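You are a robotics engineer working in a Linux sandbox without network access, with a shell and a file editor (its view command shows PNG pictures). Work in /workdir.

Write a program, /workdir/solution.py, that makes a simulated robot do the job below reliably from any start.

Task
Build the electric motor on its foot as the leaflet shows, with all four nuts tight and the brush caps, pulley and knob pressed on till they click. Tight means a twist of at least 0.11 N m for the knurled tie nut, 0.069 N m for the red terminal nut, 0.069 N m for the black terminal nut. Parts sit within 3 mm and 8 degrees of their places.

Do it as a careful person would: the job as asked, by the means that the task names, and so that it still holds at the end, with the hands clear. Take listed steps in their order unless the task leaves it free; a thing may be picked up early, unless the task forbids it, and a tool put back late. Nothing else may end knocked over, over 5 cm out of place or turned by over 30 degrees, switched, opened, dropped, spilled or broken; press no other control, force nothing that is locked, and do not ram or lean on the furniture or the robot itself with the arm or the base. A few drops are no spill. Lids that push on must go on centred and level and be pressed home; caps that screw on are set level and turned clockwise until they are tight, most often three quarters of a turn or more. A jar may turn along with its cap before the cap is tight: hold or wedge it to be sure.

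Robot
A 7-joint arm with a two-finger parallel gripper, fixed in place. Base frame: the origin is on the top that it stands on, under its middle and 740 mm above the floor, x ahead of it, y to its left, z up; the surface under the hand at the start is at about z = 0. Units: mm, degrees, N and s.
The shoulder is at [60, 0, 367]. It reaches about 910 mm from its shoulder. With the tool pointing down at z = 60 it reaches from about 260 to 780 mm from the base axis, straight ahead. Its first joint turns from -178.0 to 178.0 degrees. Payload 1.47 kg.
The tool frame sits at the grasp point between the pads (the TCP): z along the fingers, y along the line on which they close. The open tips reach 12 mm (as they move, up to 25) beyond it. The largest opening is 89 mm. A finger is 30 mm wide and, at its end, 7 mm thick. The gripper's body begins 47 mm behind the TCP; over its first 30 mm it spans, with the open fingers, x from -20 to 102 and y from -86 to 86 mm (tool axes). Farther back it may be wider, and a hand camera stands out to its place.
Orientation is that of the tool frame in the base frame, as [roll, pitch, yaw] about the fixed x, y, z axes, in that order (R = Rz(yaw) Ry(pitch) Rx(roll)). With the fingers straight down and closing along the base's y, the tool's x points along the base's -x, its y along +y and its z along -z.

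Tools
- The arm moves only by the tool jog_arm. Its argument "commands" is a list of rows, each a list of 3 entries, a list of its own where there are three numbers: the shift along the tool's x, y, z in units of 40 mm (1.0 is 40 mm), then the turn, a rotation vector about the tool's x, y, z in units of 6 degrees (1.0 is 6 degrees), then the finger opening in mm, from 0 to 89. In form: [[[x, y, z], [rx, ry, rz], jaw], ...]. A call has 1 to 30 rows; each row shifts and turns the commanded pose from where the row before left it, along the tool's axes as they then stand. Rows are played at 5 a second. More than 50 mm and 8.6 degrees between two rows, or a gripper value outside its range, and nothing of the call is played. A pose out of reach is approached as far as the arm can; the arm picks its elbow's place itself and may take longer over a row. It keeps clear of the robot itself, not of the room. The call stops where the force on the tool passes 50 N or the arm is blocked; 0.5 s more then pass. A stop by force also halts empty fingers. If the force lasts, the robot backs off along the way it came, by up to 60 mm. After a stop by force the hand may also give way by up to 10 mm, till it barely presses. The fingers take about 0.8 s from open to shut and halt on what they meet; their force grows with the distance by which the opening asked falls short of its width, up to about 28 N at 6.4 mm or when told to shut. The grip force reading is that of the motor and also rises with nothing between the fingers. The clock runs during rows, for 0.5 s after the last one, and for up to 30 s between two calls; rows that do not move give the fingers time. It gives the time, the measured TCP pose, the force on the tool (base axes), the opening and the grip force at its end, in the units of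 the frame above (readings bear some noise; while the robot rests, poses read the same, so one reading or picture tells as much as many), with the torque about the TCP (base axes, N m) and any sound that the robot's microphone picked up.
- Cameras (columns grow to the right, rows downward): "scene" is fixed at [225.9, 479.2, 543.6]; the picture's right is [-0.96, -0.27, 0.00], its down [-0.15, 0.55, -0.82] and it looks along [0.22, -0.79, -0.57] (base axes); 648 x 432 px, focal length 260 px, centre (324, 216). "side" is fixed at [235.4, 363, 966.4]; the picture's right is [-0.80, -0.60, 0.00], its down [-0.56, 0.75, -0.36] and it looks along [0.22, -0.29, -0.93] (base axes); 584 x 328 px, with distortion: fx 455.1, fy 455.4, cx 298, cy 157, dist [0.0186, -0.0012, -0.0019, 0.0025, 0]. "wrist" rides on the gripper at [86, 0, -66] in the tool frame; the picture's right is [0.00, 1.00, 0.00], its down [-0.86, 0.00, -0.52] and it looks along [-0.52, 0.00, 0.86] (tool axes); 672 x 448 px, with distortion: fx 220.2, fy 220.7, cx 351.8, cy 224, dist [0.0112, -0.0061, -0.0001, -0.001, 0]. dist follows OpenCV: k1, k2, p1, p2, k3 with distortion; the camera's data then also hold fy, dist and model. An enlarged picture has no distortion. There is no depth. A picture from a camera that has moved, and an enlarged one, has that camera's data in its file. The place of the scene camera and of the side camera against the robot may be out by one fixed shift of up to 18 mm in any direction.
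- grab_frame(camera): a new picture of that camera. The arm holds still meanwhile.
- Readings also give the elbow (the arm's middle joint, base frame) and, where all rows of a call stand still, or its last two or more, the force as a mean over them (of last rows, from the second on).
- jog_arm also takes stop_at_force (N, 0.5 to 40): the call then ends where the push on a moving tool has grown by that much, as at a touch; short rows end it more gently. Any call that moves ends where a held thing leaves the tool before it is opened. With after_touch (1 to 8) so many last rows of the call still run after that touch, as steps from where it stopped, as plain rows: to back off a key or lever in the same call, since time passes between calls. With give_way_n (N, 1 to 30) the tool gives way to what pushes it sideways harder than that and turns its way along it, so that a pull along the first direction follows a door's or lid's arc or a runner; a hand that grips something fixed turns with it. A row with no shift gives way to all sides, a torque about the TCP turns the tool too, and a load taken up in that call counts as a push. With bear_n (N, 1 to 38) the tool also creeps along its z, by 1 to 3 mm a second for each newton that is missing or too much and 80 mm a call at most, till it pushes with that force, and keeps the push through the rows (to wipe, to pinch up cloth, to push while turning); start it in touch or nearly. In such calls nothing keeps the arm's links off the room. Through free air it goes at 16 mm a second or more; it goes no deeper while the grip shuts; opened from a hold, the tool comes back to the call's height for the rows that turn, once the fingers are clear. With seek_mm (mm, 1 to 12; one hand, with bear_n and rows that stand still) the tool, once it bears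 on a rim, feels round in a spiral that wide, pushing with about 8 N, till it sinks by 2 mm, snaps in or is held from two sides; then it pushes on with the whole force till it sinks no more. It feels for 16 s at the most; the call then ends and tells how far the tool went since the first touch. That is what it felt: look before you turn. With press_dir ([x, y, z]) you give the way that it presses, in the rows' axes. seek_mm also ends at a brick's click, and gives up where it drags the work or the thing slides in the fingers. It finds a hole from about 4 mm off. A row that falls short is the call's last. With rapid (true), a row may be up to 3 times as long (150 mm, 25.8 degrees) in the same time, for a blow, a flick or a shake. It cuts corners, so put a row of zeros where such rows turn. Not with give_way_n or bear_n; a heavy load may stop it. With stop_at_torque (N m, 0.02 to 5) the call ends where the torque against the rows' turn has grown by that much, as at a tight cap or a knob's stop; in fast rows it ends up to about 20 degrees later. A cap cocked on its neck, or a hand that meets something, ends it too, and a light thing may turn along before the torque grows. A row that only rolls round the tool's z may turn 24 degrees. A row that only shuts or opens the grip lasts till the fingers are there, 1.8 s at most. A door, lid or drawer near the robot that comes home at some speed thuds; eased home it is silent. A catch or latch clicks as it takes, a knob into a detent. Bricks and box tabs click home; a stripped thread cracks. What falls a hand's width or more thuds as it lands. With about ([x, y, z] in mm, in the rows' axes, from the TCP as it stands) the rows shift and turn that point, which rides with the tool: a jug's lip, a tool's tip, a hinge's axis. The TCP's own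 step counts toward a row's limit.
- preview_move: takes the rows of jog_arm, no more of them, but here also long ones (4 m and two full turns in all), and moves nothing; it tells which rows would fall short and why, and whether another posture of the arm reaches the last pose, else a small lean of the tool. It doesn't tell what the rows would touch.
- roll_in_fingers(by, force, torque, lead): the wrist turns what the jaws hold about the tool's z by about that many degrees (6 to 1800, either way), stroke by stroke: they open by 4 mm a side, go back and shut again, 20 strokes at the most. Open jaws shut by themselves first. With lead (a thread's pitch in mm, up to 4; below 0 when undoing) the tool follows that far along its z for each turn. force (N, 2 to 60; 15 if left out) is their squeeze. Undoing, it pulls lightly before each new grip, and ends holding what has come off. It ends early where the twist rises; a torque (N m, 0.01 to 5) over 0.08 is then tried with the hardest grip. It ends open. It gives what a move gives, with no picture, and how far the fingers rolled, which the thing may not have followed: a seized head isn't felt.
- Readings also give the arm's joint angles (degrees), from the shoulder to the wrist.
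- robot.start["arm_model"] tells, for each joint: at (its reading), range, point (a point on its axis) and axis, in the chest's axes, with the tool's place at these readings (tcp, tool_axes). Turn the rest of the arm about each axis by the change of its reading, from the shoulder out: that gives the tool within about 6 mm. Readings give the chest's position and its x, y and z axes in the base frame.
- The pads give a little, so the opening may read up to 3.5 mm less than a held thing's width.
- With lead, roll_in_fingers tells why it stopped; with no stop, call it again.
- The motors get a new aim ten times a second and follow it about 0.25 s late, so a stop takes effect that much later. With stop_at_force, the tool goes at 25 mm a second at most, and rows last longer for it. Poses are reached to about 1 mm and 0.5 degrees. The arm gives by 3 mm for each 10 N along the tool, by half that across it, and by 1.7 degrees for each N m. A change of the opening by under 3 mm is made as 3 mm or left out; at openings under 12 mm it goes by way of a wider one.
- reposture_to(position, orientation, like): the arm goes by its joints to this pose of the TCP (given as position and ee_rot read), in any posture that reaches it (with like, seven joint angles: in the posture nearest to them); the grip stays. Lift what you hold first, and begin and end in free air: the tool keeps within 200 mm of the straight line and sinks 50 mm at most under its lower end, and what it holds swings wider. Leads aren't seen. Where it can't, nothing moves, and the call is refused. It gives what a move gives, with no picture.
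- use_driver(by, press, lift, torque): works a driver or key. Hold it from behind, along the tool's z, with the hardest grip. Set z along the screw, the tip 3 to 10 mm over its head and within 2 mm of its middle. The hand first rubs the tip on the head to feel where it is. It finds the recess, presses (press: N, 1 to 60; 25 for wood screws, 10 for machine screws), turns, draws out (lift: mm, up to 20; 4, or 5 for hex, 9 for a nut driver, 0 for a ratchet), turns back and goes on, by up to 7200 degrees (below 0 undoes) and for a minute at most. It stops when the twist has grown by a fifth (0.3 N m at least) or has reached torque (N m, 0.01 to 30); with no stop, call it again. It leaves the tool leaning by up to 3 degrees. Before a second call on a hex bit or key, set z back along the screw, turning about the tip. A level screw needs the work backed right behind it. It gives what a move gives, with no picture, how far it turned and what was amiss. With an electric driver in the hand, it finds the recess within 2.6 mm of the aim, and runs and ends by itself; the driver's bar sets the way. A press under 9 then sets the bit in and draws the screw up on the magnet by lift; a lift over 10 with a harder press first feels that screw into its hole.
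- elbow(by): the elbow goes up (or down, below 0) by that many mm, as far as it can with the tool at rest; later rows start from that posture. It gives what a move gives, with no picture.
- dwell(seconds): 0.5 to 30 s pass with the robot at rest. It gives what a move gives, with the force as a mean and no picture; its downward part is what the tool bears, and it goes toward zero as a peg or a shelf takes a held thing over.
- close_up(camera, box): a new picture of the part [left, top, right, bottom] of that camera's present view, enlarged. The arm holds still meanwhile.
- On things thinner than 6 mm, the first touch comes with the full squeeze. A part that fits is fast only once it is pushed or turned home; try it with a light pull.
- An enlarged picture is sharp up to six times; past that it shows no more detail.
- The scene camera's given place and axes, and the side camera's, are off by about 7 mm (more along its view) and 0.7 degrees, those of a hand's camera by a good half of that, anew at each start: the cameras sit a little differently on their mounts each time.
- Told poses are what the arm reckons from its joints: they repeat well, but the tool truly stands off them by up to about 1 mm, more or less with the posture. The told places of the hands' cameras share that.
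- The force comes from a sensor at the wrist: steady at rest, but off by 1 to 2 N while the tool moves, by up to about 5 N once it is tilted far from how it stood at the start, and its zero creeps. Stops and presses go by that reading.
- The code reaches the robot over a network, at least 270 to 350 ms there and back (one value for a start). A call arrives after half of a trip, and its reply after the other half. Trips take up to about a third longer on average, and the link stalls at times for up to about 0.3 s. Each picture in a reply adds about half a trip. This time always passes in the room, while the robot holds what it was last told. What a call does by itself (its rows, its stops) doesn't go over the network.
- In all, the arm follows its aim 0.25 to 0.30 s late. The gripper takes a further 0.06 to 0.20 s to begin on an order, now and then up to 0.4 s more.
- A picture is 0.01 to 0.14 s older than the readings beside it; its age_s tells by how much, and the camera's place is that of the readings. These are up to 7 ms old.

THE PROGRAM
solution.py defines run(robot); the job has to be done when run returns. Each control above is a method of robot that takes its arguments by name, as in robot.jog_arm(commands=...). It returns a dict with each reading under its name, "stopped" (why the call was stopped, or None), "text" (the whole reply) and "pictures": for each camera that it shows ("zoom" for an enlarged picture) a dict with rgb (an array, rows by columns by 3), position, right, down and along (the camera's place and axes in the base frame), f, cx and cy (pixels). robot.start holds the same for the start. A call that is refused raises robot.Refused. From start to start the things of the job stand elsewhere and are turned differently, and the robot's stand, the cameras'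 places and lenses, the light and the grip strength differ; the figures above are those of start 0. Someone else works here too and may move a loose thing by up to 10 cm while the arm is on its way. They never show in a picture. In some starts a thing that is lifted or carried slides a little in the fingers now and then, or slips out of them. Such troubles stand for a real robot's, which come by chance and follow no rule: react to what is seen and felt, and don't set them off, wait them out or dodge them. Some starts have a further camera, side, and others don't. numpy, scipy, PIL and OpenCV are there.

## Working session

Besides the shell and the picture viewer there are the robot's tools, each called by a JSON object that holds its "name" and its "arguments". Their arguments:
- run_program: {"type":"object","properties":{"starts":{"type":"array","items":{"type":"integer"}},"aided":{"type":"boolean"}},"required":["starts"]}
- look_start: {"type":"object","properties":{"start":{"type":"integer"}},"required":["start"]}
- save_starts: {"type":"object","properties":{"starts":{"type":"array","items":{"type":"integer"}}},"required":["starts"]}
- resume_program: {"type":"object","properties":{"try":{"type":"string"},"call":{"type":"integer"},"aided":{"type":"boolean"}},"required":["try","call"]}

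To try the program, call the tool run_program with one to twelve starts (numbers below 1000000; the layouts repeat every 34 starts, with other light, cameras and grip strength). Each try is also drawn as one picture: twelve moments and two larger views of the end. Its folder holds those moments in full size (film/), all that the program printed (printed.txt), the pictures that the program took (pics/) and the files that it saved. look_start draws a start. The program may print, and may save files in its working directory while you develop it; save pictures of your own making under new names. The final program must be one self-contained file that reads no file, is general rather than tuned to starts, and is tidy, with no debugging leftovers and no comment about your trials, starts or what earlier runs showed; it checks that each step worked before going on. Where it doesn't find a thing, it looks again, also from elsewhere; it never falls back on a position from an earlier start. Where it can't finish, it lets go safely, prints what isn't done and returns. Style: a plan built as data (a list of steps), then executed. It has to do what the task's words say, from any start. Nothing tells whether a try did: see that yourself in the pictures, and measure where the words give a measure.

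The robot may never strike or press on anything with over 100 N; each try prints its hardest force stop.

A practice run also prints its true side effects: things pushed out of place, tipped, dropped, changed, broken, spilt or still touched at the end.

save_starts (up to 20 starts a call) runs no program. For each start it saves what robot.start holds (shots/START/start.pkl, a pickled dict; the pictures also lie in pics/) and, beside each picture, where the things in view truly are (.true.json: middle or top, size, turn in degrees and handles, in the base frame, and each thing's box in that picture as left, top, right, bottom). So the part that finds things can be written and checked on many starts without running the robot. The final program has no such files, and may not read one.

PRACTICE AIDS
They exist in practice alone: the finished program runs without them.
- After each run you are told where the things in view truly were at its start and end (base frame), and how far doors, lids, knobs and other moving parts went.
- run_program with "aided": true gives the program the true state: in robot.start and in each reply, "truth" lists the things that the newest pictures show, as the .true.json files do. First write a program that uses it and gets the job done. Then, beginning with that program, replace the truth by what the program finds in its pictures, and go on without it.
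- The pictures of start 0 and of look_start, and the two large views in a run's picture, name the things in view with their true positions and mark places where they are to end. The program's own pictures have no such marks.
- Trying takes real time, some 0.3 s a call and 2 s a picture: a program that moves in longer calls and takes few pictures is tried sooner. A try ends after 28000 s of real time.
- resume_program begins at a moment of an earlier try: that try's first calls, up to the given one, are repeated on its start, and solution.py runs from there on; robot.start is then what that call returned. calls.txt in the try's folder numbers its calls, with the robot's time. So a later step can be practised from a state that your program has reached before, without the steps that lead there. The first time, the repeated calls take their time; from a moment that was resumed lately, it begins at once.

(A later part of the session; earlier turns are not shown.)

{"name": "run_program", "arguments": {"starts": [192,193,194,195,196,197,198,199]}}

```text
start 192: the program ran to its end; ended at 2324 s after 964 calls; force stops 0; side effects: none; picture: runs/051_start192/film.png
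truly, at the start (base frame, mm): steel spacer middle [321.0, 426.0, 6.0], turned 24.0 degrees; brass spacer middle [354.0, 377.0, 8.0], turned 19.0 degrees; steel spacer middle [345.0, 344.0, 6.0], turned 175.0 degrees; brass spacer middle [383.0, 205.0, 8.0], turned 126.0 degrees; field core middle [389.0, 106.0, 9.0], turned 95.0 degrees; field coil middle [226.0, 102.0, 22.0], turned -35.0 degrees; motor armature middle [258.0, 194.0, 43.0], turned -12.0 degrees; brush plate middle [553.0, 393.0, 15.0], turned -12.0 degrees; copper switch wheel middle [740.0, 462.0, 6.0], turned 134.0 degrees; knurled tie nut middle [718.0, 292.0, 5.0], turned 85.0 degrees; knurled tie nut middle [406.0, 435.0, 5.0], turned -47.0 degrees; brush cap middle [275.0, 345.0, 8.0], turned 5.0 degrees; brush cap middle [692.0, 438.0, 8.0], turned 34.0 degrees; teal motor pulley middle [605.0, 63.0, 7.0], turned -132.0 degrees; cream switch knob middle [226.0, 436.0, 7.0], turned 134.0 degrees; red terminal nut middle [468.0, 195.0, 6.0], turned 24.0 degrees
truly, at the end (base frame, mm): steel spacer middle [492.0, 296.0, 20.0], turned 16.0 degrees; brass spacer middle [492.0, 296.0, 52.0], turned -71.0 degrees; steel spacer middle [408.0, 297.0, 20.0], turned -175.0 degrees; brass spacer middle [408.0, 296.0, 52.0], turned 96.0 degrees; field core middle [450.0, 309.0, 35.0], turned 0.0 degrees; field coil middle [450.0, 338.0, 36.0], turned 0.0 degrees; motor armature middle [450.0, 297.0, 59.0], turned -12.0 degrees; brush plate middle [450.0, 297.0, 65.0], turned 0.0 degrees; copper switch wheel middle [498.0, 245.0, 23.0], turned 143.0 degrees; knurled tie nut middle [492.0, 297.0, 68.0], turned 75.0 degrees; knurled tie nut middle [408.0, 297.0, 68.0], turned -65.0 degrees; brush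 cap middle [450.0, 310.0, 74.0], turned 44.0 degrees; brush cap middle [450.0, 283.0, 75.0], turned 95.0 degrees; teal motor pulley middle [450.0, 297.0, 99.0], turned -101.0 degrees; cream switch knob middle [498.0, 245.0, 36.0], turned 53.0 degrees; red terminal nut middle [392.0, 245.0, 25.0], turned 176.0 degrees
The field core: it is not where it was.
The motor is built.

start 193: the program ran to its end; ended at 2465 s after 950 calls; force stops 0; side effects: none; picture: runs/051_start193/film.png
truly, at the start (base frame, mm): steel spacer middle [520.0, 157.0, 6.0], turned -7.0 degrees; brass spacer middle [172.0, 110.0, 8.0], turned -147.0 degrees; steel spacer middle [294.0, 210.0, 6.0], turned -84.0 degrees; brass spacer middle [476.0, 352.0, 8.0], turned 28.0 degrees; field core middle [203.0, 244.0, 9.0], turned 133.0 degrees; field coil middle [296.0, 46.0, 22.0], turned 174.0 degrees; motor armature middle [65.0, 384.0, 43.0], turned 83.0 degrees; brush plate middle [559.0, 293.0, 15.0], turned -10.0 degrees; carbon brush middle [219.0, 373.0, 16.0], turned -24.0 degrees; carbon brush middle [254.0, 358.0, 16.0], turned -24.0 degrees; copper switch wheel middle [644.0, 19.0, 6.0], turned 76.0 degrees; knurled tie nut middle [657.0, 322.0, 5.0], turned 132.0 degrees; knurled tie nut middle [415.0, 142.0, 5.0], turned -84.0 degrees; brush cap middle [648.0, 416.0, 8.0], turned -93.0 degrees; brush cap middle [531.0, 369.0, 8.0], turned -15.0 degrees; teal motor pulley middle [671.0, 170.0, 7.0], turned -144.0 degrees
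truly, at the end (base frame, mm): steel spacer middle [443.0, 247.0, 20.0], turned 0.0 degrees; brass spacer middle [442.0, 246.0, 52.0], turned -123.0 degrees; steel spacer middle [358.0, 247.0, 20.0], turned -44.0 degrees; brass spacer middle [359.0, 247.0, 52.0], turned 28.0 degrees; field core middle [400.0, 260.0, 35.0], turned 0.0 degrees; field coil middle [401.0, 288.0, 36.0], turned -180.0 degrees; motor armature middle [400.0, 247.0, 59.0], turned 30.0 degrees; brush plate middle [401.0, 247.0, 65.0], turned 0.0 degrees; copper switch wheel middle [448.0, 195.0, 23.0], turned 46.0 degrees; knurled tie nut middle [442.0, 247.0, 68.0], turned 115.0 degrees; knurled tie nut middle [358.0, 247.0, 68.0], turned -137.0 degrees; brush cap middle [400.0, 234.0, 74.0], turned -43.0 degrees; brush cap middle [401.0, 260.0, 74.0], turned 22.0 degrees; teal motor pulley middle [400.0, 247.0, 99.0], turned -124.0 degrees; cream switch knob middle [448.0, 195.0, 36.0], turned 55.0 degrees; red terminal nut middle [342.0, 195.0, 25.0], turned 27.0 degrees
The steel spacer: it is not where it was.
The motor is built.

start 194: the program ran to its end; ended at 2415 s after 1001 calls; force stops 0; side effects: none; picture: runs/051_start194/film.png
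truly, at the start (base frame, mm): steel spacer middle [229.0, 88.0, 6.0], turned 26.0 degrees; brass spacer middle [215.0, 468.0, 8.0], turned 0.0 degrees; steel spacer middle [318.0, 406.0, 6.0], turned 167.0 degrees; brass spacer middle [411.0, 468.0, 8.0], turned -73.0 degrees; field core middle [233.0, 335.0, 9.0], turned -1.0 degrees; field coil middle [259.0, 197.0, 22.0], turned -118.0 degrees; motor armature middle [378.0, 196.0, 43.0], turned 14.0 degrees; brush plate middle [678.0, 257.0, 15.0], turned 13.0 degrees; carbon brush middle [238.0, 414.0, 16.0], turned 5.0 degrees; carbon brush middle [276.0, 418.0, 16.0], turned 5.0 degrees; copper switch wheel middle [574.0, 119.0, 6.0], turned -22.0 degrees; knurled tie nut middle [434.0, 213.0, 5.0], turned -120.0 degrees; knurled tie nut middle [630.0, 415.0, 5.0], turned -156.0 degrees; brush cap middle [478.0, 462.0, 8.0], turned -97.0 degrees; brush cap middle [469.0, 409.0, 8.0], turned 95.0 degrees; teal motor pulley middle [337.0, 257.0, 7.0], turned -12.0 degrees
truly, at the end (base frame, mm): steel spacer middle [493.0, 297.0, 20.0], turned 25.0 degrees; brass spacer middle [493.0, 297.0, 52.0], turned -80.0 degrees; steel spacer middle [408.0, 297.0, 20.0], turned -153.0 degrees; brass spacer middle [408.0, 297.0, 52.0], turned 17.0 degrees; field core middle [450.0, 310.0, 35.0], turned 0.0 degrees; field coil middle [450.0, 338.0, 36.0], turned 180.0 degrees; motor armature middle [450.0, 297.0, 59.0], turned 25.0 degrees; brush plate middle [450.0, 296.0, 65.0], turned 0.0 degrees; copper switch wheel middle [498.0, 245.0, 23.0], turned -63.0 degrees; knurled tie nut middle [408.0, 297.0, 68.0], turned -18.0 degrees; knurled tie nut middle [492.0, 297.0, 68.0], turned 173.0 degrees; brush cap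 middle [450.0, 283.0, 74.0], turned 32.0 degrees; brush cap middle [450.0, 309.0, 74.0], turned 135.0 degrees; teal motor pulley middle [450.0, 297.0, 99.0], turned 49.0 degrees; cream switch knob middle [498.0, 245.0, 36.0], turned 91.0 degrees; red terminal nut middle [392.0, 245.0, 25.0], turned 29.0 degrees
The field coil: it is not where it was.
The motor is built.

start 195: the program ran to its end; ended at 2564 s after 984 calls; force stops 0; side effects: none; picture: runs/051_start195/film.png
truly, at the start (base frame, mm): steel spacer middle [525.0, 251.0, 6.0], turned 6.0 degrees; brass spacer middle [837.0, 172.0, 8.0], turned 124.0 degrees; steel spacer middle [376.0, 244.0, 6.0], turned 17.0 degrees; brass spacer middle [487.0, 399.0, 8.0], turned -84.0 degrees; field core middle [615.0, 99.0, 9.0], turned 125.0 degrees; field coil middle [586.0, 413.0, 22.0], turned -80.0 degrees; motor armature middle [449.0, 240.0, 43.0], turned 78.0 degrees; brush plate middle [518.0, 11.0, 15.0], turned -145.0 degrees; copper switch wheel middle [353.0, -98.0, 6.0], turned -124.0 degrees; knurled tie nut middle [494.0, 302.0, 5.0], turned 110.0 degrees; knurled tie nut middle [447.0, 355.0, 5.0], turned 159.0 degrees; brush cap middle [316.0, 246.0, 8.0], turned -125.0 degrees; brush cap middle [283.0, 215.0, 8.0], turned 111.0 degrees; teal motor pulley middle [389.0, 198.0, 7.0], turned 54.0 degrees; cream switch knob middle [660.0, 278.0, 7.0], turned -17.0 degrees; red terminal nut middle [329.0, 106.0, 6.0], turned 124.0 degrees
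truly, at the end (base frame, mm): steel spacer middle [523.0, 174.0, 20.0], turned -13.0 degrees; brass spacer middle [463.0, 114.0, 52.0], turned 121.0 degrees; steel spacer middle [463.0, 114.0, 20.0], turned 27.0 degrees; brass spacer middle [522.0, 174.0, 52.0], turned -104.0 degrees; field core middle [502.0, 135.0, 35.0], turned -135.0 degrees; field coil middle [522.0, 114.0, 36.0], turned -135.0 degrees; motor armature middle [493.0, 144.0, 59.0], turned 58.0 degrees; brush plate middle [493.0, 144.0, 65.0], turned -135.0 degrees; copper switch wheel middle [422.0, 146.0, 23.0], turned -94.0 degrees; knurled tie nut middle [523.0, 173.0, 68.0], turned 81.0 degrees; knurled tie nut middle [463.0, 114.0, 68.0], turned 97.0 degrees; brush cap middle [502.0, 135.0, 74.0], turned 157.0 degrees; brush cap middle [484.0, 153.0, 74.0], turned 21.0 degrees; teal motor pulley middle [493.0, 144.0, 99.0], turned 115.0 degrees; cream switch knob middle [422.0, 146.0, 36.0], turned -27.0 degrees; red terminal nut middle [497.0, 221.0, 25.0], turned 179.0 degrees
The field core: it does not go on.
The field core: it does not go on.
The motor is built.

start 196: the program ran to its end; ended at 2231 s after 907 calls; force stops 0; side effects: none; picture: runs/051_start196/film.png
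truly, at the start (base frame, mm): steel spacer middle [591.0, 181.0, 6.0], turned 0.0 degrees; brass spacer middle [679.0, 225.0, 8.0], turned -85.0 degrees; steel spacer middle [490.0, -66.0, 6.0], turned -164.0 degrees; brass spacer middle [533.0, 224.0, 8.0], turned -123.0 degrees; field core middle [392.0, 176.0, 9.0], turned 8.0 degrees; field coil middle [579.0, 281.0, 22.0], turned 49.0 degrees; motor armature middle [844.0, 227.0, 43.0], turned 66.0 degrees; brush plate middle [307.0, -44.0, 15.0], turned -147.0 degrees; copper switch wheel middle [403.0, -228.0, 6.0], turned -57.0 degrees; knurled tie nut middle [336.0, 54.0, 5.0], turned 2.0 degrees; knurled tie nut middle [389.0, -105.0, 5.0], turned -68.0 degrees; brush cap middle [353.0, -180.0, 8.0], turned -59.0 degrees; brush cap middle [457.0, 252.0, 8.0], turned -71.0 degrees; teal motor pulley middle [456.0, -40.0, 7.0], turned 28.0 degrees; cream switch knob middle [658.0, 443.0, 7.0], turned 149.0 degrees; red terminal nut middle [225.0, 8.0, 6.0], turned 101.0 degrees
truly, at the end (base frame, mm): steel spacer middle [463.0, 43.0, 20.0], turned -10.0 degrees; brass spacer middle [463.0, 43.0, 52.0], turned -65.0 degrees; steel spacer middle [523.0, 102.0, 20.0], turned -153.0 degrees; brass spacer middle [523.0, 103.0, 52.0], turned -123.0 degrees; field core middle [502.0, 64.0, 35.0], turned -135.0 degrees; field coil middle [522.0, 44.0, 36.0], turned 45.0 degrees; motor armature middle [493.0, 73.0, 59.0], turned 66.0 degrees; brush plate middle [492.0, 73.0, 65.0], turned -135.0 degrees; copper switch wheel middle [422.0, 75.0, 23.0], turned -7.0 degrees; knurled tie nut middle [523.0, 102.0, 68.0], turned 12.0 degrees; knurled tie nut middle [463.0, 43.0, 68.0], turned -65.0 degrees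; brush cap middle [483.0, 82.0, 74.0], turned -59.0 degrees; brush cap middle [502.0, 64.0, 74.0], turned -139.0 degrees; teal motor pulley middle [493.0, 73.0, 99.0], turned -12.0 degrees; cream switch knob middle [422.0, 76.0, 36.0], turned 129.0 degrees; red terminal nut middle [497.0, 151.0, 25.0], turned -146.0 degrees
The motor is built.

start 197: the program ran to its end; ended at 2329 s after 926 calls; force stops 0; side effects: none; picture: runs/051_start197/film.png
truly, at the start (base frame, mm): steel spacer middle [287.0, -575.0, 6.0], turned -17.0 degrees; brass spacer middle [142.0, -236.0, 8.0], turned -98.0 degrees; steel spacer middle [421.0, -423.0, 6.0], turned -107.0 degrees; brass spacer middle [191.0, -425.0, 8.0], turned 158.0 degrees; field core middle [319.0, -250.0, 9.0], turned 74.0 degrees; field coil middle [77.0, -310.0, 22.0], turned 136.0 degrees; motor armature middle [203.0, -170.0, 43.0], turned 40.0 degrees; brush plate middle [373.0, -655.0, 15.0], turned -111.0 degrees; carbon brush middle [412.0, -209.0, 16.0], turned -95.0 degrees; carbon brush middle [409.0, -247.0, 16.0], turned -95.0 degrees; copper switch wheel middle [205.0, -698.0, 6.0], turned 156.0 degrees; knurled tie nut middle [259.0, -768.0, 5.0], turned 97.0 degrees; knurled tie nut middle [137.0, -428.0, 5.0], turned -173.0 degrees; brush cap middle [71.0, -493.0, 8.0], turned -15.0 degrees; brush cap middle [454.0, -714.0, 8.0], turned -154.0 degrees; teal motor pulley middle [392.0, -512.0, 7.0], turned 24.0 degrees
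truly, at the end (base frame, mm): steel spacer middle [297.0, -408.0, 20.0], turned 13.0 degrees; brass spacer middle [297.0, -492.0, 52.0], turned -88.0 degrees; steel spacer middle [298.0, -492.0, 20.0], turned -117.0 degrees; brass spacer middle [297.0, -408.0, 52.0], turned 117.0 degrees; field core middle [310.0, -450.0, 35.0], turned -90.0 degrees; field coil middle [338.0, -450.0, 36.0], turned -90.0 degrees; motor armature middle [297.0, -450.0, 59.0], turned 31.0 degrees; brush plate middle [297.0, -450.0, 65.0], turned 90.0 degrees; copper switch wheel middle [245.0, -498.0, 23.0], turned -135.0 degrees; knurled tie nut middle [297.0, -492.0, 68.0], turned 115.0 degrees; knurled tie nut middle [297.0, -408.0, 68.0], turned -169.0 degrees; brush cap middle [310.0, -450.0, 75.0], turned 75.0 degrees; brush cap middle [284.0, -450.0, 75.0], turned -105.0 degrees; teal motor pulley middle [297.0, -450.0, 99.0], turned -15.0 degrees; cream switch knob middle [245.0, -498.0, 36.0], turned -156.0 degrees; red terminal nut middle [245.0, -392.0, 25.0], turned -94.0 degrees
The motor is built.

start 198: the program ran to its end; ended at 2551 s after 1015 calls; force stops 0; side effects: none; picture: runs/051_start198/film.png
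truly, at the start (base frame, mm): steel spacer middle [429.0, 523.0, 6.0], turned -115.0 degrees; brass spacer middle [176.0, 274.0, 8.0], turned -16.0 degrees; steel spacer middle [258.0, 98.0, 6.0], turned -55.0 degrees; brass spacer middle [417.0, 702.0, 8.0], turned -97.0 degrees; field core middle [94.0, 606.0, 9.0], turned -23.0 degrees; field coil middle [142.0, 432.0, 22.0], turned -175.0 degrees; motor armature middle [234.0, 495.0, 43.0], turned -44.0 degrees; brush plate middle [338.0, 135.0, 15.0], turned -98.0 degrees; copper switch wheel middle [195.0, 121.0, 6.0], turned 178.0 degrees; knurled tie nut middle [214.0, 167.0, 5.0], turned -116.0 degrees; knurled tie nut middle [374.0, 31.0, 5.0], turned -161.0 degrees; brush cap middle [404.0, 353.0, 8.0], turned 64.0 degrees; brush cap middle [400.0, 238.0, 8.0], turned 166.0 degrees; teal motor pulley middle [408.0, 305.0, 7.0], turned -93.0 degrees; cream switch knob middle [432.0, 432.0, 7.0], turned 2.0 degrees; red terminal nut middle [265.0, 211.0, 6.0], turned -39.0 degrees
truly, at the end (base frame, mm): steel spacer middle [297.0, 258.0, 20.0], turned -115.0 degrees; brass spacer middle [297.0, 342.0, 52.0], turned -26.0 degrees; steel spacer middle [297.0, 342.0, 20.0], turned -25.0 degrees; brass spacer middle [297.0, 258.0, 52.0], turned -108.0 degrees; field core middle [310.0, 300.0, 35.0], turned -90.0 degrees; field coil middle [338.0, 300.0, 36.0], turned 90.0 degrees; motor armature middle [297.0, 300.0, 59.0], turned -64.0 degrees; brush plate middle [296.0, 300.0, 65.0], turned -90.0 degrees; copper switch wheel middle [245.0, 252.0, 23.0], turned -173.0 degrees; knurled tie nut middle [297.0, 342.0, 68.0], turned -122.0 degrees; knurled tie nut middle [297.0, 258.0, 68.0], turned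 -139.0 degrees; brush cap middle [309.0, 300.0, 74.0], turned 9.0 degrees; brush cap middle [283.0, 300.0, 74.0], turned 156.0 degrees; teal motor pulley middle [297.0, 300.0, 99.0], turned -84.0 degrees; cream switch knob middle [245.0, 252.0, 36.0], turned 2.0 degrees; red terminal nut middle [245.0, 358.0, 25.0], turned -130.0 degrees
The tie nut: the fingers did not close on it.
The carbon brush: it does not sit at its place.
The motor is built.

start 199: the program ran to its end; ended at 2464 s after 975 calls; force stops 0; side effects: none; picture: runs/051_start199/film.png
truly, at the start (base frame, mm): steel spacer middle [642.0, -219.0, 6.0], turned -20.0 degrees; brass spacer middle [337.0, -154.0, 8.0], turned -16.0 degrees; steel spacer middle [611.0, -28.0, 6.0], turned -36.0 degrees; brass spacer middle [300.0, -192.0, 8.0], turned 144.0 degrees; field core middle [477.0, -67.0, 9.0], turned -48.0 degrees; field coil middle [633.0, -156.0, 22.0], turned 6.0 degrees; motor armature middle [758.0, -439.0, 43.0], turned -108.0 degrees; brush plate middle [217.0, -261.0, 15.0], turned 179.0 degrees; copper switch wheel middle [345.0, -308.0, 6.0], turned -83.0 degrees; knurled tie nut middle [179.0, -378.0, 5.0], turned 148.0 degrees; knurled tie nut middle [435.0, -354.0, 5.0], turned -135.0 degrees; brush cap middle [243.0, -205.0, 8.0], turned -95.0 degrees; brush cap middle [132.0, -163.0, 8.0], turned 83.0 degrees; teal motor pulley middle [549.0, -212.0, 7.0], turned 86.0 degrees; cream switch knob middle [711.0, -78.0, 7.0], turned 131.0 degrees; red terminal nut middle [243.0, -103.0, 6.0], turned -46.0 degrees
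truly, at the end (base frame, mm): steel spacer middle [492.0, -247.0, 20.0], turned -30.0 degrees; brass spacer middle [492.0, -247.0, 52.0], turned 4.0 degrees; steel spacer middle [408.0, -247.0, 20.0], turned -76.0 degrees; brass spacer middle [408.0, -247.0, 52.0], turned 144.0 degrees; field core middle [450.0, -260.0, 35.0], turned -180.0 degrees; field coil middle [450.0, -288.0, 36.0], turned 0.0 degrees; motor armature middle [450.0, -247.0, 59.0], turned -98.0 degrees; brush plate middle [450.0, -247.0, 65.0], turned 179.0 degrees; copper switch wheel middle [402.0, -195.0, 23.0], turned -113.0 degrees; knurled tie nut middle [408.0, -247.0, 68.0], turned -162.0 degrees; knurled tie nut middle [492.0, -247.0, 68.0], turned -125.0 degrees; brush cap middle [450.0, -260.0, 75.0], turned -135.0 degrees; brush cap middle [450.0, -234.0, 74.0], turned 62.0 degrees; teal motor pulley middle [450.0, -247.0, 99.0], turned 89.0 degrees; cream switch knob middle [402.0, -195.0, 36.0], turned 101.0 degrees; red terminal nut middle [508.0, -195.0, 25.0], turned -33.0 degrees
The pulley: it is not where it was.
The motor is built.
```

```bash
cd /workdir; awk '/STEP 2 /,/STEP 3 /' runs/051_start195/trace.txt | cut -c1-210; echo ------; grep -B8 -A14 "TROUBLE" runs/051_start198/trace.txt | cut -c1-210
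```

```text
#139 t258 STEP 2 field core sounds 
#139 t258   grip field core at [-68. 120.   0.] tilt 0 lean 0 world 0 twist -65 margin 6 touch 15.0
#143 t266   fit pick o009 sup 0.91 n 772 d [-0.34 -0.04  0.  ] [0.   0.   0.08]
#147 t273   fit pick o010 sup 0.9 n 660 d [-0.46 -0.19  0.  ] [0.   0.   0.27]
#152 t282   gauge carry field core o011 rise 1.0 clarity 0.73 
#156 t292    play {'stop_at_force': 4} part [-0.2  -0.45 61.9 ] F [ 0.1  0.8 -5.1] gap 54.0 stopped in row 19: the force 
#157 t315    play {'bear_n': 4, 'seek_mm': 2} part [-0.1  -0.58 31.4 ] F [ 0.5   0.89 -1.99] gap 54.0 None 
#158 t317    play {'stop_at_force': 4} part [-0.08 -0.65 31.5 ] F [ 2.2  0.9 -4.3] gap 54.0 stopped in row 3: the force  
#159 t334    play {'bear_n': 4, 'seek_mm': 3} part [ 0.01 -0.46 31.6 ] F [ 0.38  0.2  -1.24] gap 54.0 None 
#160 t336    play {'stop_at_force': 4} part [ 0.08 -0.72 31.6 ] F [ 3.4  1.3 -4.6] gap 54.0 stopped in row 4: the force  
#161 t353    play {'bear_n': 4, 'seek_mm': 4} part [-1.81 -0.41 31.61] F [ 0.59 -0.06 -1.24] gap 54.0 None 
#162 t355    play {'stop_at_force': 4} part [-1.67 -0.73 31.61] F [ 2.4  1.6 -4. ] gap 54.0 stopped in row 4: the force  
#162 t355 TROUBLE it does not go on in thread insert set_part [-2. -1. 57.] 54.0 stopped in row 4: the force on the tool changed by as much as was asked; the commanded pose now lies on the row's line, as far al
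#169 t366   gauge carry field core o012 rise -5.0 clarity 0.37 
#170 t369    play {'stop_at_force': 6} part [-0.36  0.52 82.1 ] F [-0.2 -0.2 -4.7] gap 54.0 stopped in row 6: the force  
#171 t371    play {'stop_at_force': 4} part [-1.67 -0.32 79.2 ] F [ 1.1  1.  -5.1] gap 54.0 stopped in row 5: the force  
#172 t379    play {'bear_n': 4, 'seek_mm': 2} part [-1.6  -0.52 31.41] F [ 0.57  0.46 -3.89] gap 54.0 stopped in row 3: it sank an 
#173 t381    play {'stop_at_force': 4} part [-1.67 -0.59 31.51] F [ 1.2  0.7 -4.5] gap 54.0 stopped in row 3: the force  
#174 t398    play {'bear_n': 4, 'seek_mm': 3} part [-2.54 -0.11 32.31] F [-0.24 -0.77 -1.44] gap 54.0 None 
#175 t400    play {'stop_at_force': 4} part [-2.4  -0.25 32.41] F [ 0.2  0.5 -4.7] gap 54.0 stopped in row 3: the force  
#176 t417    play {'bear_n': 4, 'seek_mm': 4} part [-4.06 -0.8  32.62] F [-0.18  0.01 -0.82] gap 54.3 None 
#177 t419    play {'stop_at_force': 4} part [-3.68 -0.81 32.72] F [ 1.1 -0.2 -4.4] gap 54.0 stopped in row 4: the force  
#177 t419 TROUBLE it does not go on in thread insert set_part [-5. -1. 58.] 54.0 stopped in row 4: the force on the tool changed by as much as was asked; the commanded pose now lies on the row's line, as far al
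#184 t432   gauge carry field core o013 rise -7.0 clarity 0.28 
#185 t435    play {'stop_at_force': 5} part [174.56  15.07   8.9 ] F [-0.2 -0.2 -5. ] gap 54.0 stopped in row 7: the force  
#200 t459   EXAMINE field core True o016 views 3 clarity 0.71 at [177.04  12.92   0.  ] lean 0.0 was [174.97  14.98   0.  ] 0.0 paint 0.71
#200 t459   grip field core at [177.  13.   0.] tilt 0 lean 0 world 0 twist -1 margin 12 touch 15.0
#204 t468   fit pick o017 sup 0.96 n 772 d [0.27 0.23 0.  ] [ 0.    0.   -0.07]
#208 t475   fit pick o018 sup 0.71 n 696 d [-0.39 -0.16  0.  ] [-0.   -0.    0.36]
#213 t483   gauge carry field core o019 rise -6.0 clarity 0.51 SLIDE
#216 t498    play {'stop_at_force': 4} part [ 0.1  -0.15 26.1 ] F [-0.5 -0.3 -4.1] gap 54.0 stopped in row 25: the force 
#219 t502   gauge check field core o020 rise 0.0 clarity 0.73 
#219 t502 STEP 3 brass spacer sounds 
------
#242 t476   fit pick o031 sup 0.84 n 355 d [0.01 0.07 0.  ] [ 0.    0.   -0.01]
#247 t484   gauge carry brush plate o032 rise -0.5 clarity 0.75 
#252 t496    play {'stop_at_force': 4} part [ 0.28 -0.02 96.  ] F [-0.1  0.6 -0.7] gap 48.0 None 
#255 t506    play {'stop_at_force': 4} part [ 0.32 -0.32 60.3 ] F [ 0.2  0.8 -0.2] gap 48.0 stopped in row 5: the force  
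#258 t509   gauge check brush plate o033 rise 0.5 clarity 0.73 
#258 t509 STEP 8 tie nut sounds 
#258 t509   grip tie nut at [133. -83.   0.] tilt 0 lean 0 world 0 twist 3 margin 12 touch 8.0
#262 t518   fit pick o034 sup 0.7 n 158 d [-0.09  0.48  0.  ] [0. 0. 0.]
#267 t527 TROUBLE the fingers did not close on it in close_on pick set_part [133. -83.  27.] 11.2 None
#285 t555 stock missing [] low []
#297 t579   EXAMINE tie nut True o037 views 3 clarity 0.76 at [104.68 -58.46   0.  ] lean 0.0 was [104.79 -58.17   0.  ] 0.0 paint 0.48
#297 t579   grip tie nut at [105. -58.   0.] tilt 0 lean 0 world 0 twist 3 margin 6 touch 8.0
#301 t590   fit pick o038 sup 0.77 n 156 d [-0.13  0.12  0.  ] [0. 0. 0.]
#306 t599   fit pick o039 sup 0.76 n 149 d [-0.17 -0.1   0.  ] [0. 0. 0.]
#311 t607   gauge carry tie nut o040 rise 0.5 clarity 0.76 
#316 t617    play {'stop_at_force': 4} part [-41.96  -0.41  67.8 ] F [-0.3  1.3 -0.4] gap 20.0 stopped in row 13: the force 
#319 t621   gauge check tie nut o041 rise 0.0 clarity 0.82 
#319 t621   stroke 180
#400 t911   gauge check tie nut o042 rise -0.5 clarity 0.66 
#400 t911 STEP 9 tie nut sounds 
#400 t911   grip tie nut at [269.  77.   0.] tilt 0 lean 0 world 0 twist 4 margin 12 touch 8.0
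#404 t920   fit pick o043 sup 0.75 n 158 d [-0.15  0.49  0.  ] [0. 0. 0.]
#408 t926   fit pick o044 sup 0.82 n 136 d [-0.27 -0.21  0.  ] [0. 0. 0.]
--
#499 t1245 STEP 10 carbon brush sounds 
#499 t1245   grip carbon brush at [-181.   50.    4.] tilt 0 lean 0 world 0 twist -69 margin 12 touch 10.0
#503 t1255   fit pick o048 sup 0.82 n 56 d [-0.46  0.38  0.  ] [0. 0. 0.]
#507 t1262   fit pick o049 sup 0.81 n 21 d [-0.75  0.2   0.  ] [0. 0. 0.]
#512 t1270   gauge carry carbon brush o050 rise 1.0 clarity 0.7 
#515 t1279    play {'stop_at_force': 4} part [-0.36 12.01 60.12] F [-0.2  1.5 -0.3] gap 6.0 None 
#518 t1282   gauge check carbon brush o051 rise 2.0 clarity 0.62 
#530 t1305   EXAMINE carbon brush True o054 views 3 clarity 0.72 at [-1.97 11.95 56.29] lean 4.56 was [ 0.  13.  55.6] 0.0 paint 0.11
#530 t1305 TROUBLE it does not sit at its place in check insert set_part [  0.  13. 135.] 40.0 None
#544 t1335   EXAMINE carbon brush True o057 views 3 clarity 0.74 at [-1.35 13.17 56.13] lean 3.51 was [-1.97 11.95 56.29] 4.56 paint 0.11
#544 t1335 STEP 11 carbon brush sounds 
#544 t1335   grip carbon brush at [-214.   32.    4.] tilt 0 lean 0 world 0 twist -3 margin 12 touch 10.0
#548 t1347   fit pick o058 sup 0.75 n 53 d [-0.55 -0.09  0.  ] [0. 0. 0.]
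#552 t1354   fit pick o059 sup 0.67 n 24 d [ 0.11 -0.31  0.  ] [0. 0. 0.]
#557 t1363   gauge carry carbon brush o060 rise -0.5 clarity 0.66 
#559 t1368    play {'stop_at_force': 4} part [  0.01 -12.69  70.86] F [0.5 1.9 0.1] gap 6.0 stopped in row 7: the force  
#560 t1373    play {'bear_n': 4, 'seek_mm': 2} part [  0.02 -14.26  57.16] F [-0.15  1.4   2.24] gap 6.0 stopped in row 3: it sank an 
#561 t1375    play {'stop_at_force': 4} part [  0.05 -14.38  59.26] F [ 0.2  2.  -0.4] gap 6.0 None 
#564 t1378   gauge check carbon brush o061 rise 0.5 clarity 0.77 
#564 t1378 STEP 12 brush cap sounds 
#564 t1378   grip brush cap at [-52. 107.   0.] tilt 0 lean 0 world 0 twist 24 margin 12 touch 12.0
#568 t1386   fit pick o062 sup 0.86 n 100 d [-0.45 -0.06  0.  ] [0. 0. 0.]
#575 t1398   fit pick o063 sup 0.95 n 82 d [-0.72  0.08  0.  ] [0. 0. 0.]
```

```bash
cd /workdir && grep -E "TROUBLE|EXAMINE|SLIDE|grip none|PARK|stock" runs/051_*/trace.txt | cut -c10-230
```

```text
start192/trace.txt:#90 t120 stock missing [] low []
start192/trace.txt:#138 t245 TROUBLE it is not where it was in pick set_part carry_out [ -48. -190.   60.] 68.0 None
start192/trace.txt:#156 t273 stock missing [] low []
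start192/trace.txt:#168 t298   EXAMINE field core True o012 views 3 clarity 0.75 at [   2.16 -211.94    0.  ] lean 0.0 was [   2.29 -212.61    0.  ] 0.0 paint 0.78
start192/trace.txt:#932 t2258   EXAMINE switch wheel True o087 views 3 clarity 0.58 at [ 48.46 -51.77  17.16] lean 0.0 was [ 48. -52.  17.] 0.0 paint 0.53
start193/trace.txt:#86 t119 stock missing [] low [('switch wheel', [244.0, -228.0, 0.0], 0)]
start193/trace.txt:#113 t210 TROUBLE it is not where it was in pick set_part carry_out [120. -91.  62.] 27.9 None
start193/trace.txt:#131 t238 stock missing [] low [('switch wheel', [244.0, -228.0, 0.0], 0)]
start193/trace.txt:#143 t262   EXAMINE steel spacer True o008 views 3 clarity 0.7 at [  73.27 -127.19    0.  ] lean 0.0 was [  73.51 -127.24    0.  ] 0.0 paint 0.74
start193/trace.txt:#256 t498   gauge carry armature o031 rise -2.5 clarity 0.65 SLIDE
start193/trace.txt:#901 t2366   EXAMINE switch wheel True o083 views 3 clarity 0.57 at [ 244.   -227.88    0.  ] lean 0.0 was [ 244.28 -228.24    0.  ] 0.0 paint 0.55
start194/trace.txt:#90 t118 stock missing [] low [('switch wheel', [124.0, -177.0, 0.0], 0), ('spare block', [-309.0, 41.0, 0.0], 0)]
start194/trace.txt:#200 t390 TROUBLE it is not where it was in pick set_part carry_out [-191.  -99.   88.] 72.3 None
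start194/trace.txt:#218 t415 stock missing [] low [('switch wheel', [124.0, -177.0, 0.0], 0), ('spare block', [-309.0, 41.0, 0.0], 0)]
start194/trace.txt:#230 t441   EXAMINE field coil True o024 views 3 clarity 0.73 at [-275.18 -121.06    0.  ] lean 0.0 was [-275.42 -121.48    0.  ] 0.0 paint 0.84
start194/trace.txt:#230 t441   grip field coil at [-275. -121.    0.] tilt 0 lean 20 world 20 twist -7 margin 6 touch 21.0 PARK [-400.  180.    0.] tilt 0 fall 0.0
start194/trace.txt:#261 t498   EXAMINE field coil True o030 views 3 clarity 0.8 at [-399.72  181.      0.  ] lean 0.0 was [-400.  180.    0.] 0.0 paint 0.87
start194/trace.txt:#942 t2305   EXAMINE switch wheel True o089 views 3 clarity 0.57 at [ 124.28 -177.14    0.  ] lean 0.0 was [ 124.02 -177.33    0.  ] 0.0 paint 0.54
start195/trace.txt:#94 t136 stock missing [] low []
start195/trace.txt:#162 t355 TROUBLE it does not go on in thread insert set_part [-2. -1. 57.] 54.0 stopped in row 4: the force on the tool changed by as much as was asked; the commanded pose now lies on the row's line, a
start195/trace.txt:#177 t419 TROUBLE it does not go on in thread insert set_part [-5. -1. 58.] 54.0 stopped in row 4: the force on the tool changed by as much as was asked; the commanded pose now lies on the row's line, a
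start195/trace.txt:#200 t459   EXAMINE field core True o016 views 3 clarity 0.71 at [177.04  12.92   0.  ] lean 0.0 was [174.97  14.98   0.  ] 0.0 paint 0.71
start195/trace.txt:#213 t483   gauge carry field core o019 rise -6.0 clarity 0.51 SLIDE
start195/trace.txt:#272 t610   EXAMINE brass spacer True o031 views 3 clarity 0.75 at [42.54  0.02 43.56] lean 0.0 was [42.  0. 44.] 0.0 paint 0.66
start196/trace.txt:#94 t125 stock missing [] low []
start197/trace.txt:#90 t122 stock missing [] low []
start197/trace.txt:#393 t910   EXAMINE tie nut True o045 views 3 clarity 0.76 at [41.97 -0.01 67.86] lean 0.0 was [42. -0. 68.] 0.0 paint 0.26
start198/trace.txt:#86 t117 stock missing [] low []
start198/trace.txt:#226 t444   gauge carry armature o027 rise -11.5 clarity 0.65 SLIDE
start198/trace.txt:#267 t527 TROUBLE the fingers did not close on it in close_on pick set_part [133. -83.  27.] 11.2 None
start198/trace.txt:#285 t555 stock missing [] low []
start198/trace.txt:#297 t579   EXAMINE tie nut True o037 views 3 clarity 0.76 at [104.68 -58.46   0.  ] lean 0.0 was [104.79 -58.17   0.  ] 0.0 paint 0.48
start198/trace.txt:#530 t1305   EXAMINE carbon brush True o054 views 3 clarity 0.72 at [-1.97 11.95 56.29] lean 4.56 was [ 0.  13.  55.6] 0.0 paint 0.11
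start198/trace.txt:#530 t1305 TROUBLE it does not sit at its place in check insert set_part [  0.  13. 135.] 40.0 None
start198/trace.txt:#544 t1335   EXAMINE carbon brush True o057 views 3 clarity 0.74 at [-1.35 13.17 56.13] lean 3.51 was [-1.97 11.95 56.29] 4.56 paint 0.11
start198/trace.txt:#803 t1995   grip none red nut [ 90. -32.   0.]
start198/trace.txt:#826 t2042 stock missing [] low [('red nut', [114.0, -64.0, 0.0], 0)]
start198/trace.txt:#838 t2065   EXAMINE red nut True o084 views 3 clarity 0.73 at [112.66 -62.38   0.  ] lean 0.0 was [114.17 -63.51   0.  ] 0.0 paint 0.6
start198/trace.txt:#983 t2486   EXAMINE switch wheel True o096 views 3 clarity 0.59 at [ 48.05 -51.67  17.29] lean 0.0 was [ 48. -52.  17.] 0.0 paint 0.54
start199/trace.txt:#94 t135 stock missing [] low []
start199/trace.txt:#255 t497   EXAMINE armature True o032 views 3 clarity 0.75 at [ 0.03  0.03 16.61] lean 0.0 was [-0.17  0.03 15.93] 0.14 paint 0.96
start199/trace.txt:#589 t1472 TROUBLE it is not where it was in pick set_part carry_out [-107.  -37.   61.] 40.0 None
start199/trace.txt:#607 t1500 stock missing [] low []
start199/trace.txt:#619 t1525   EXAMINE pulley True o068 views 3 clarity 0.68 at [-167.17    9.88    0.  ] lean 0.0 was [-166.63   10.61    0.  ] 0.0 paint 0.57
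```

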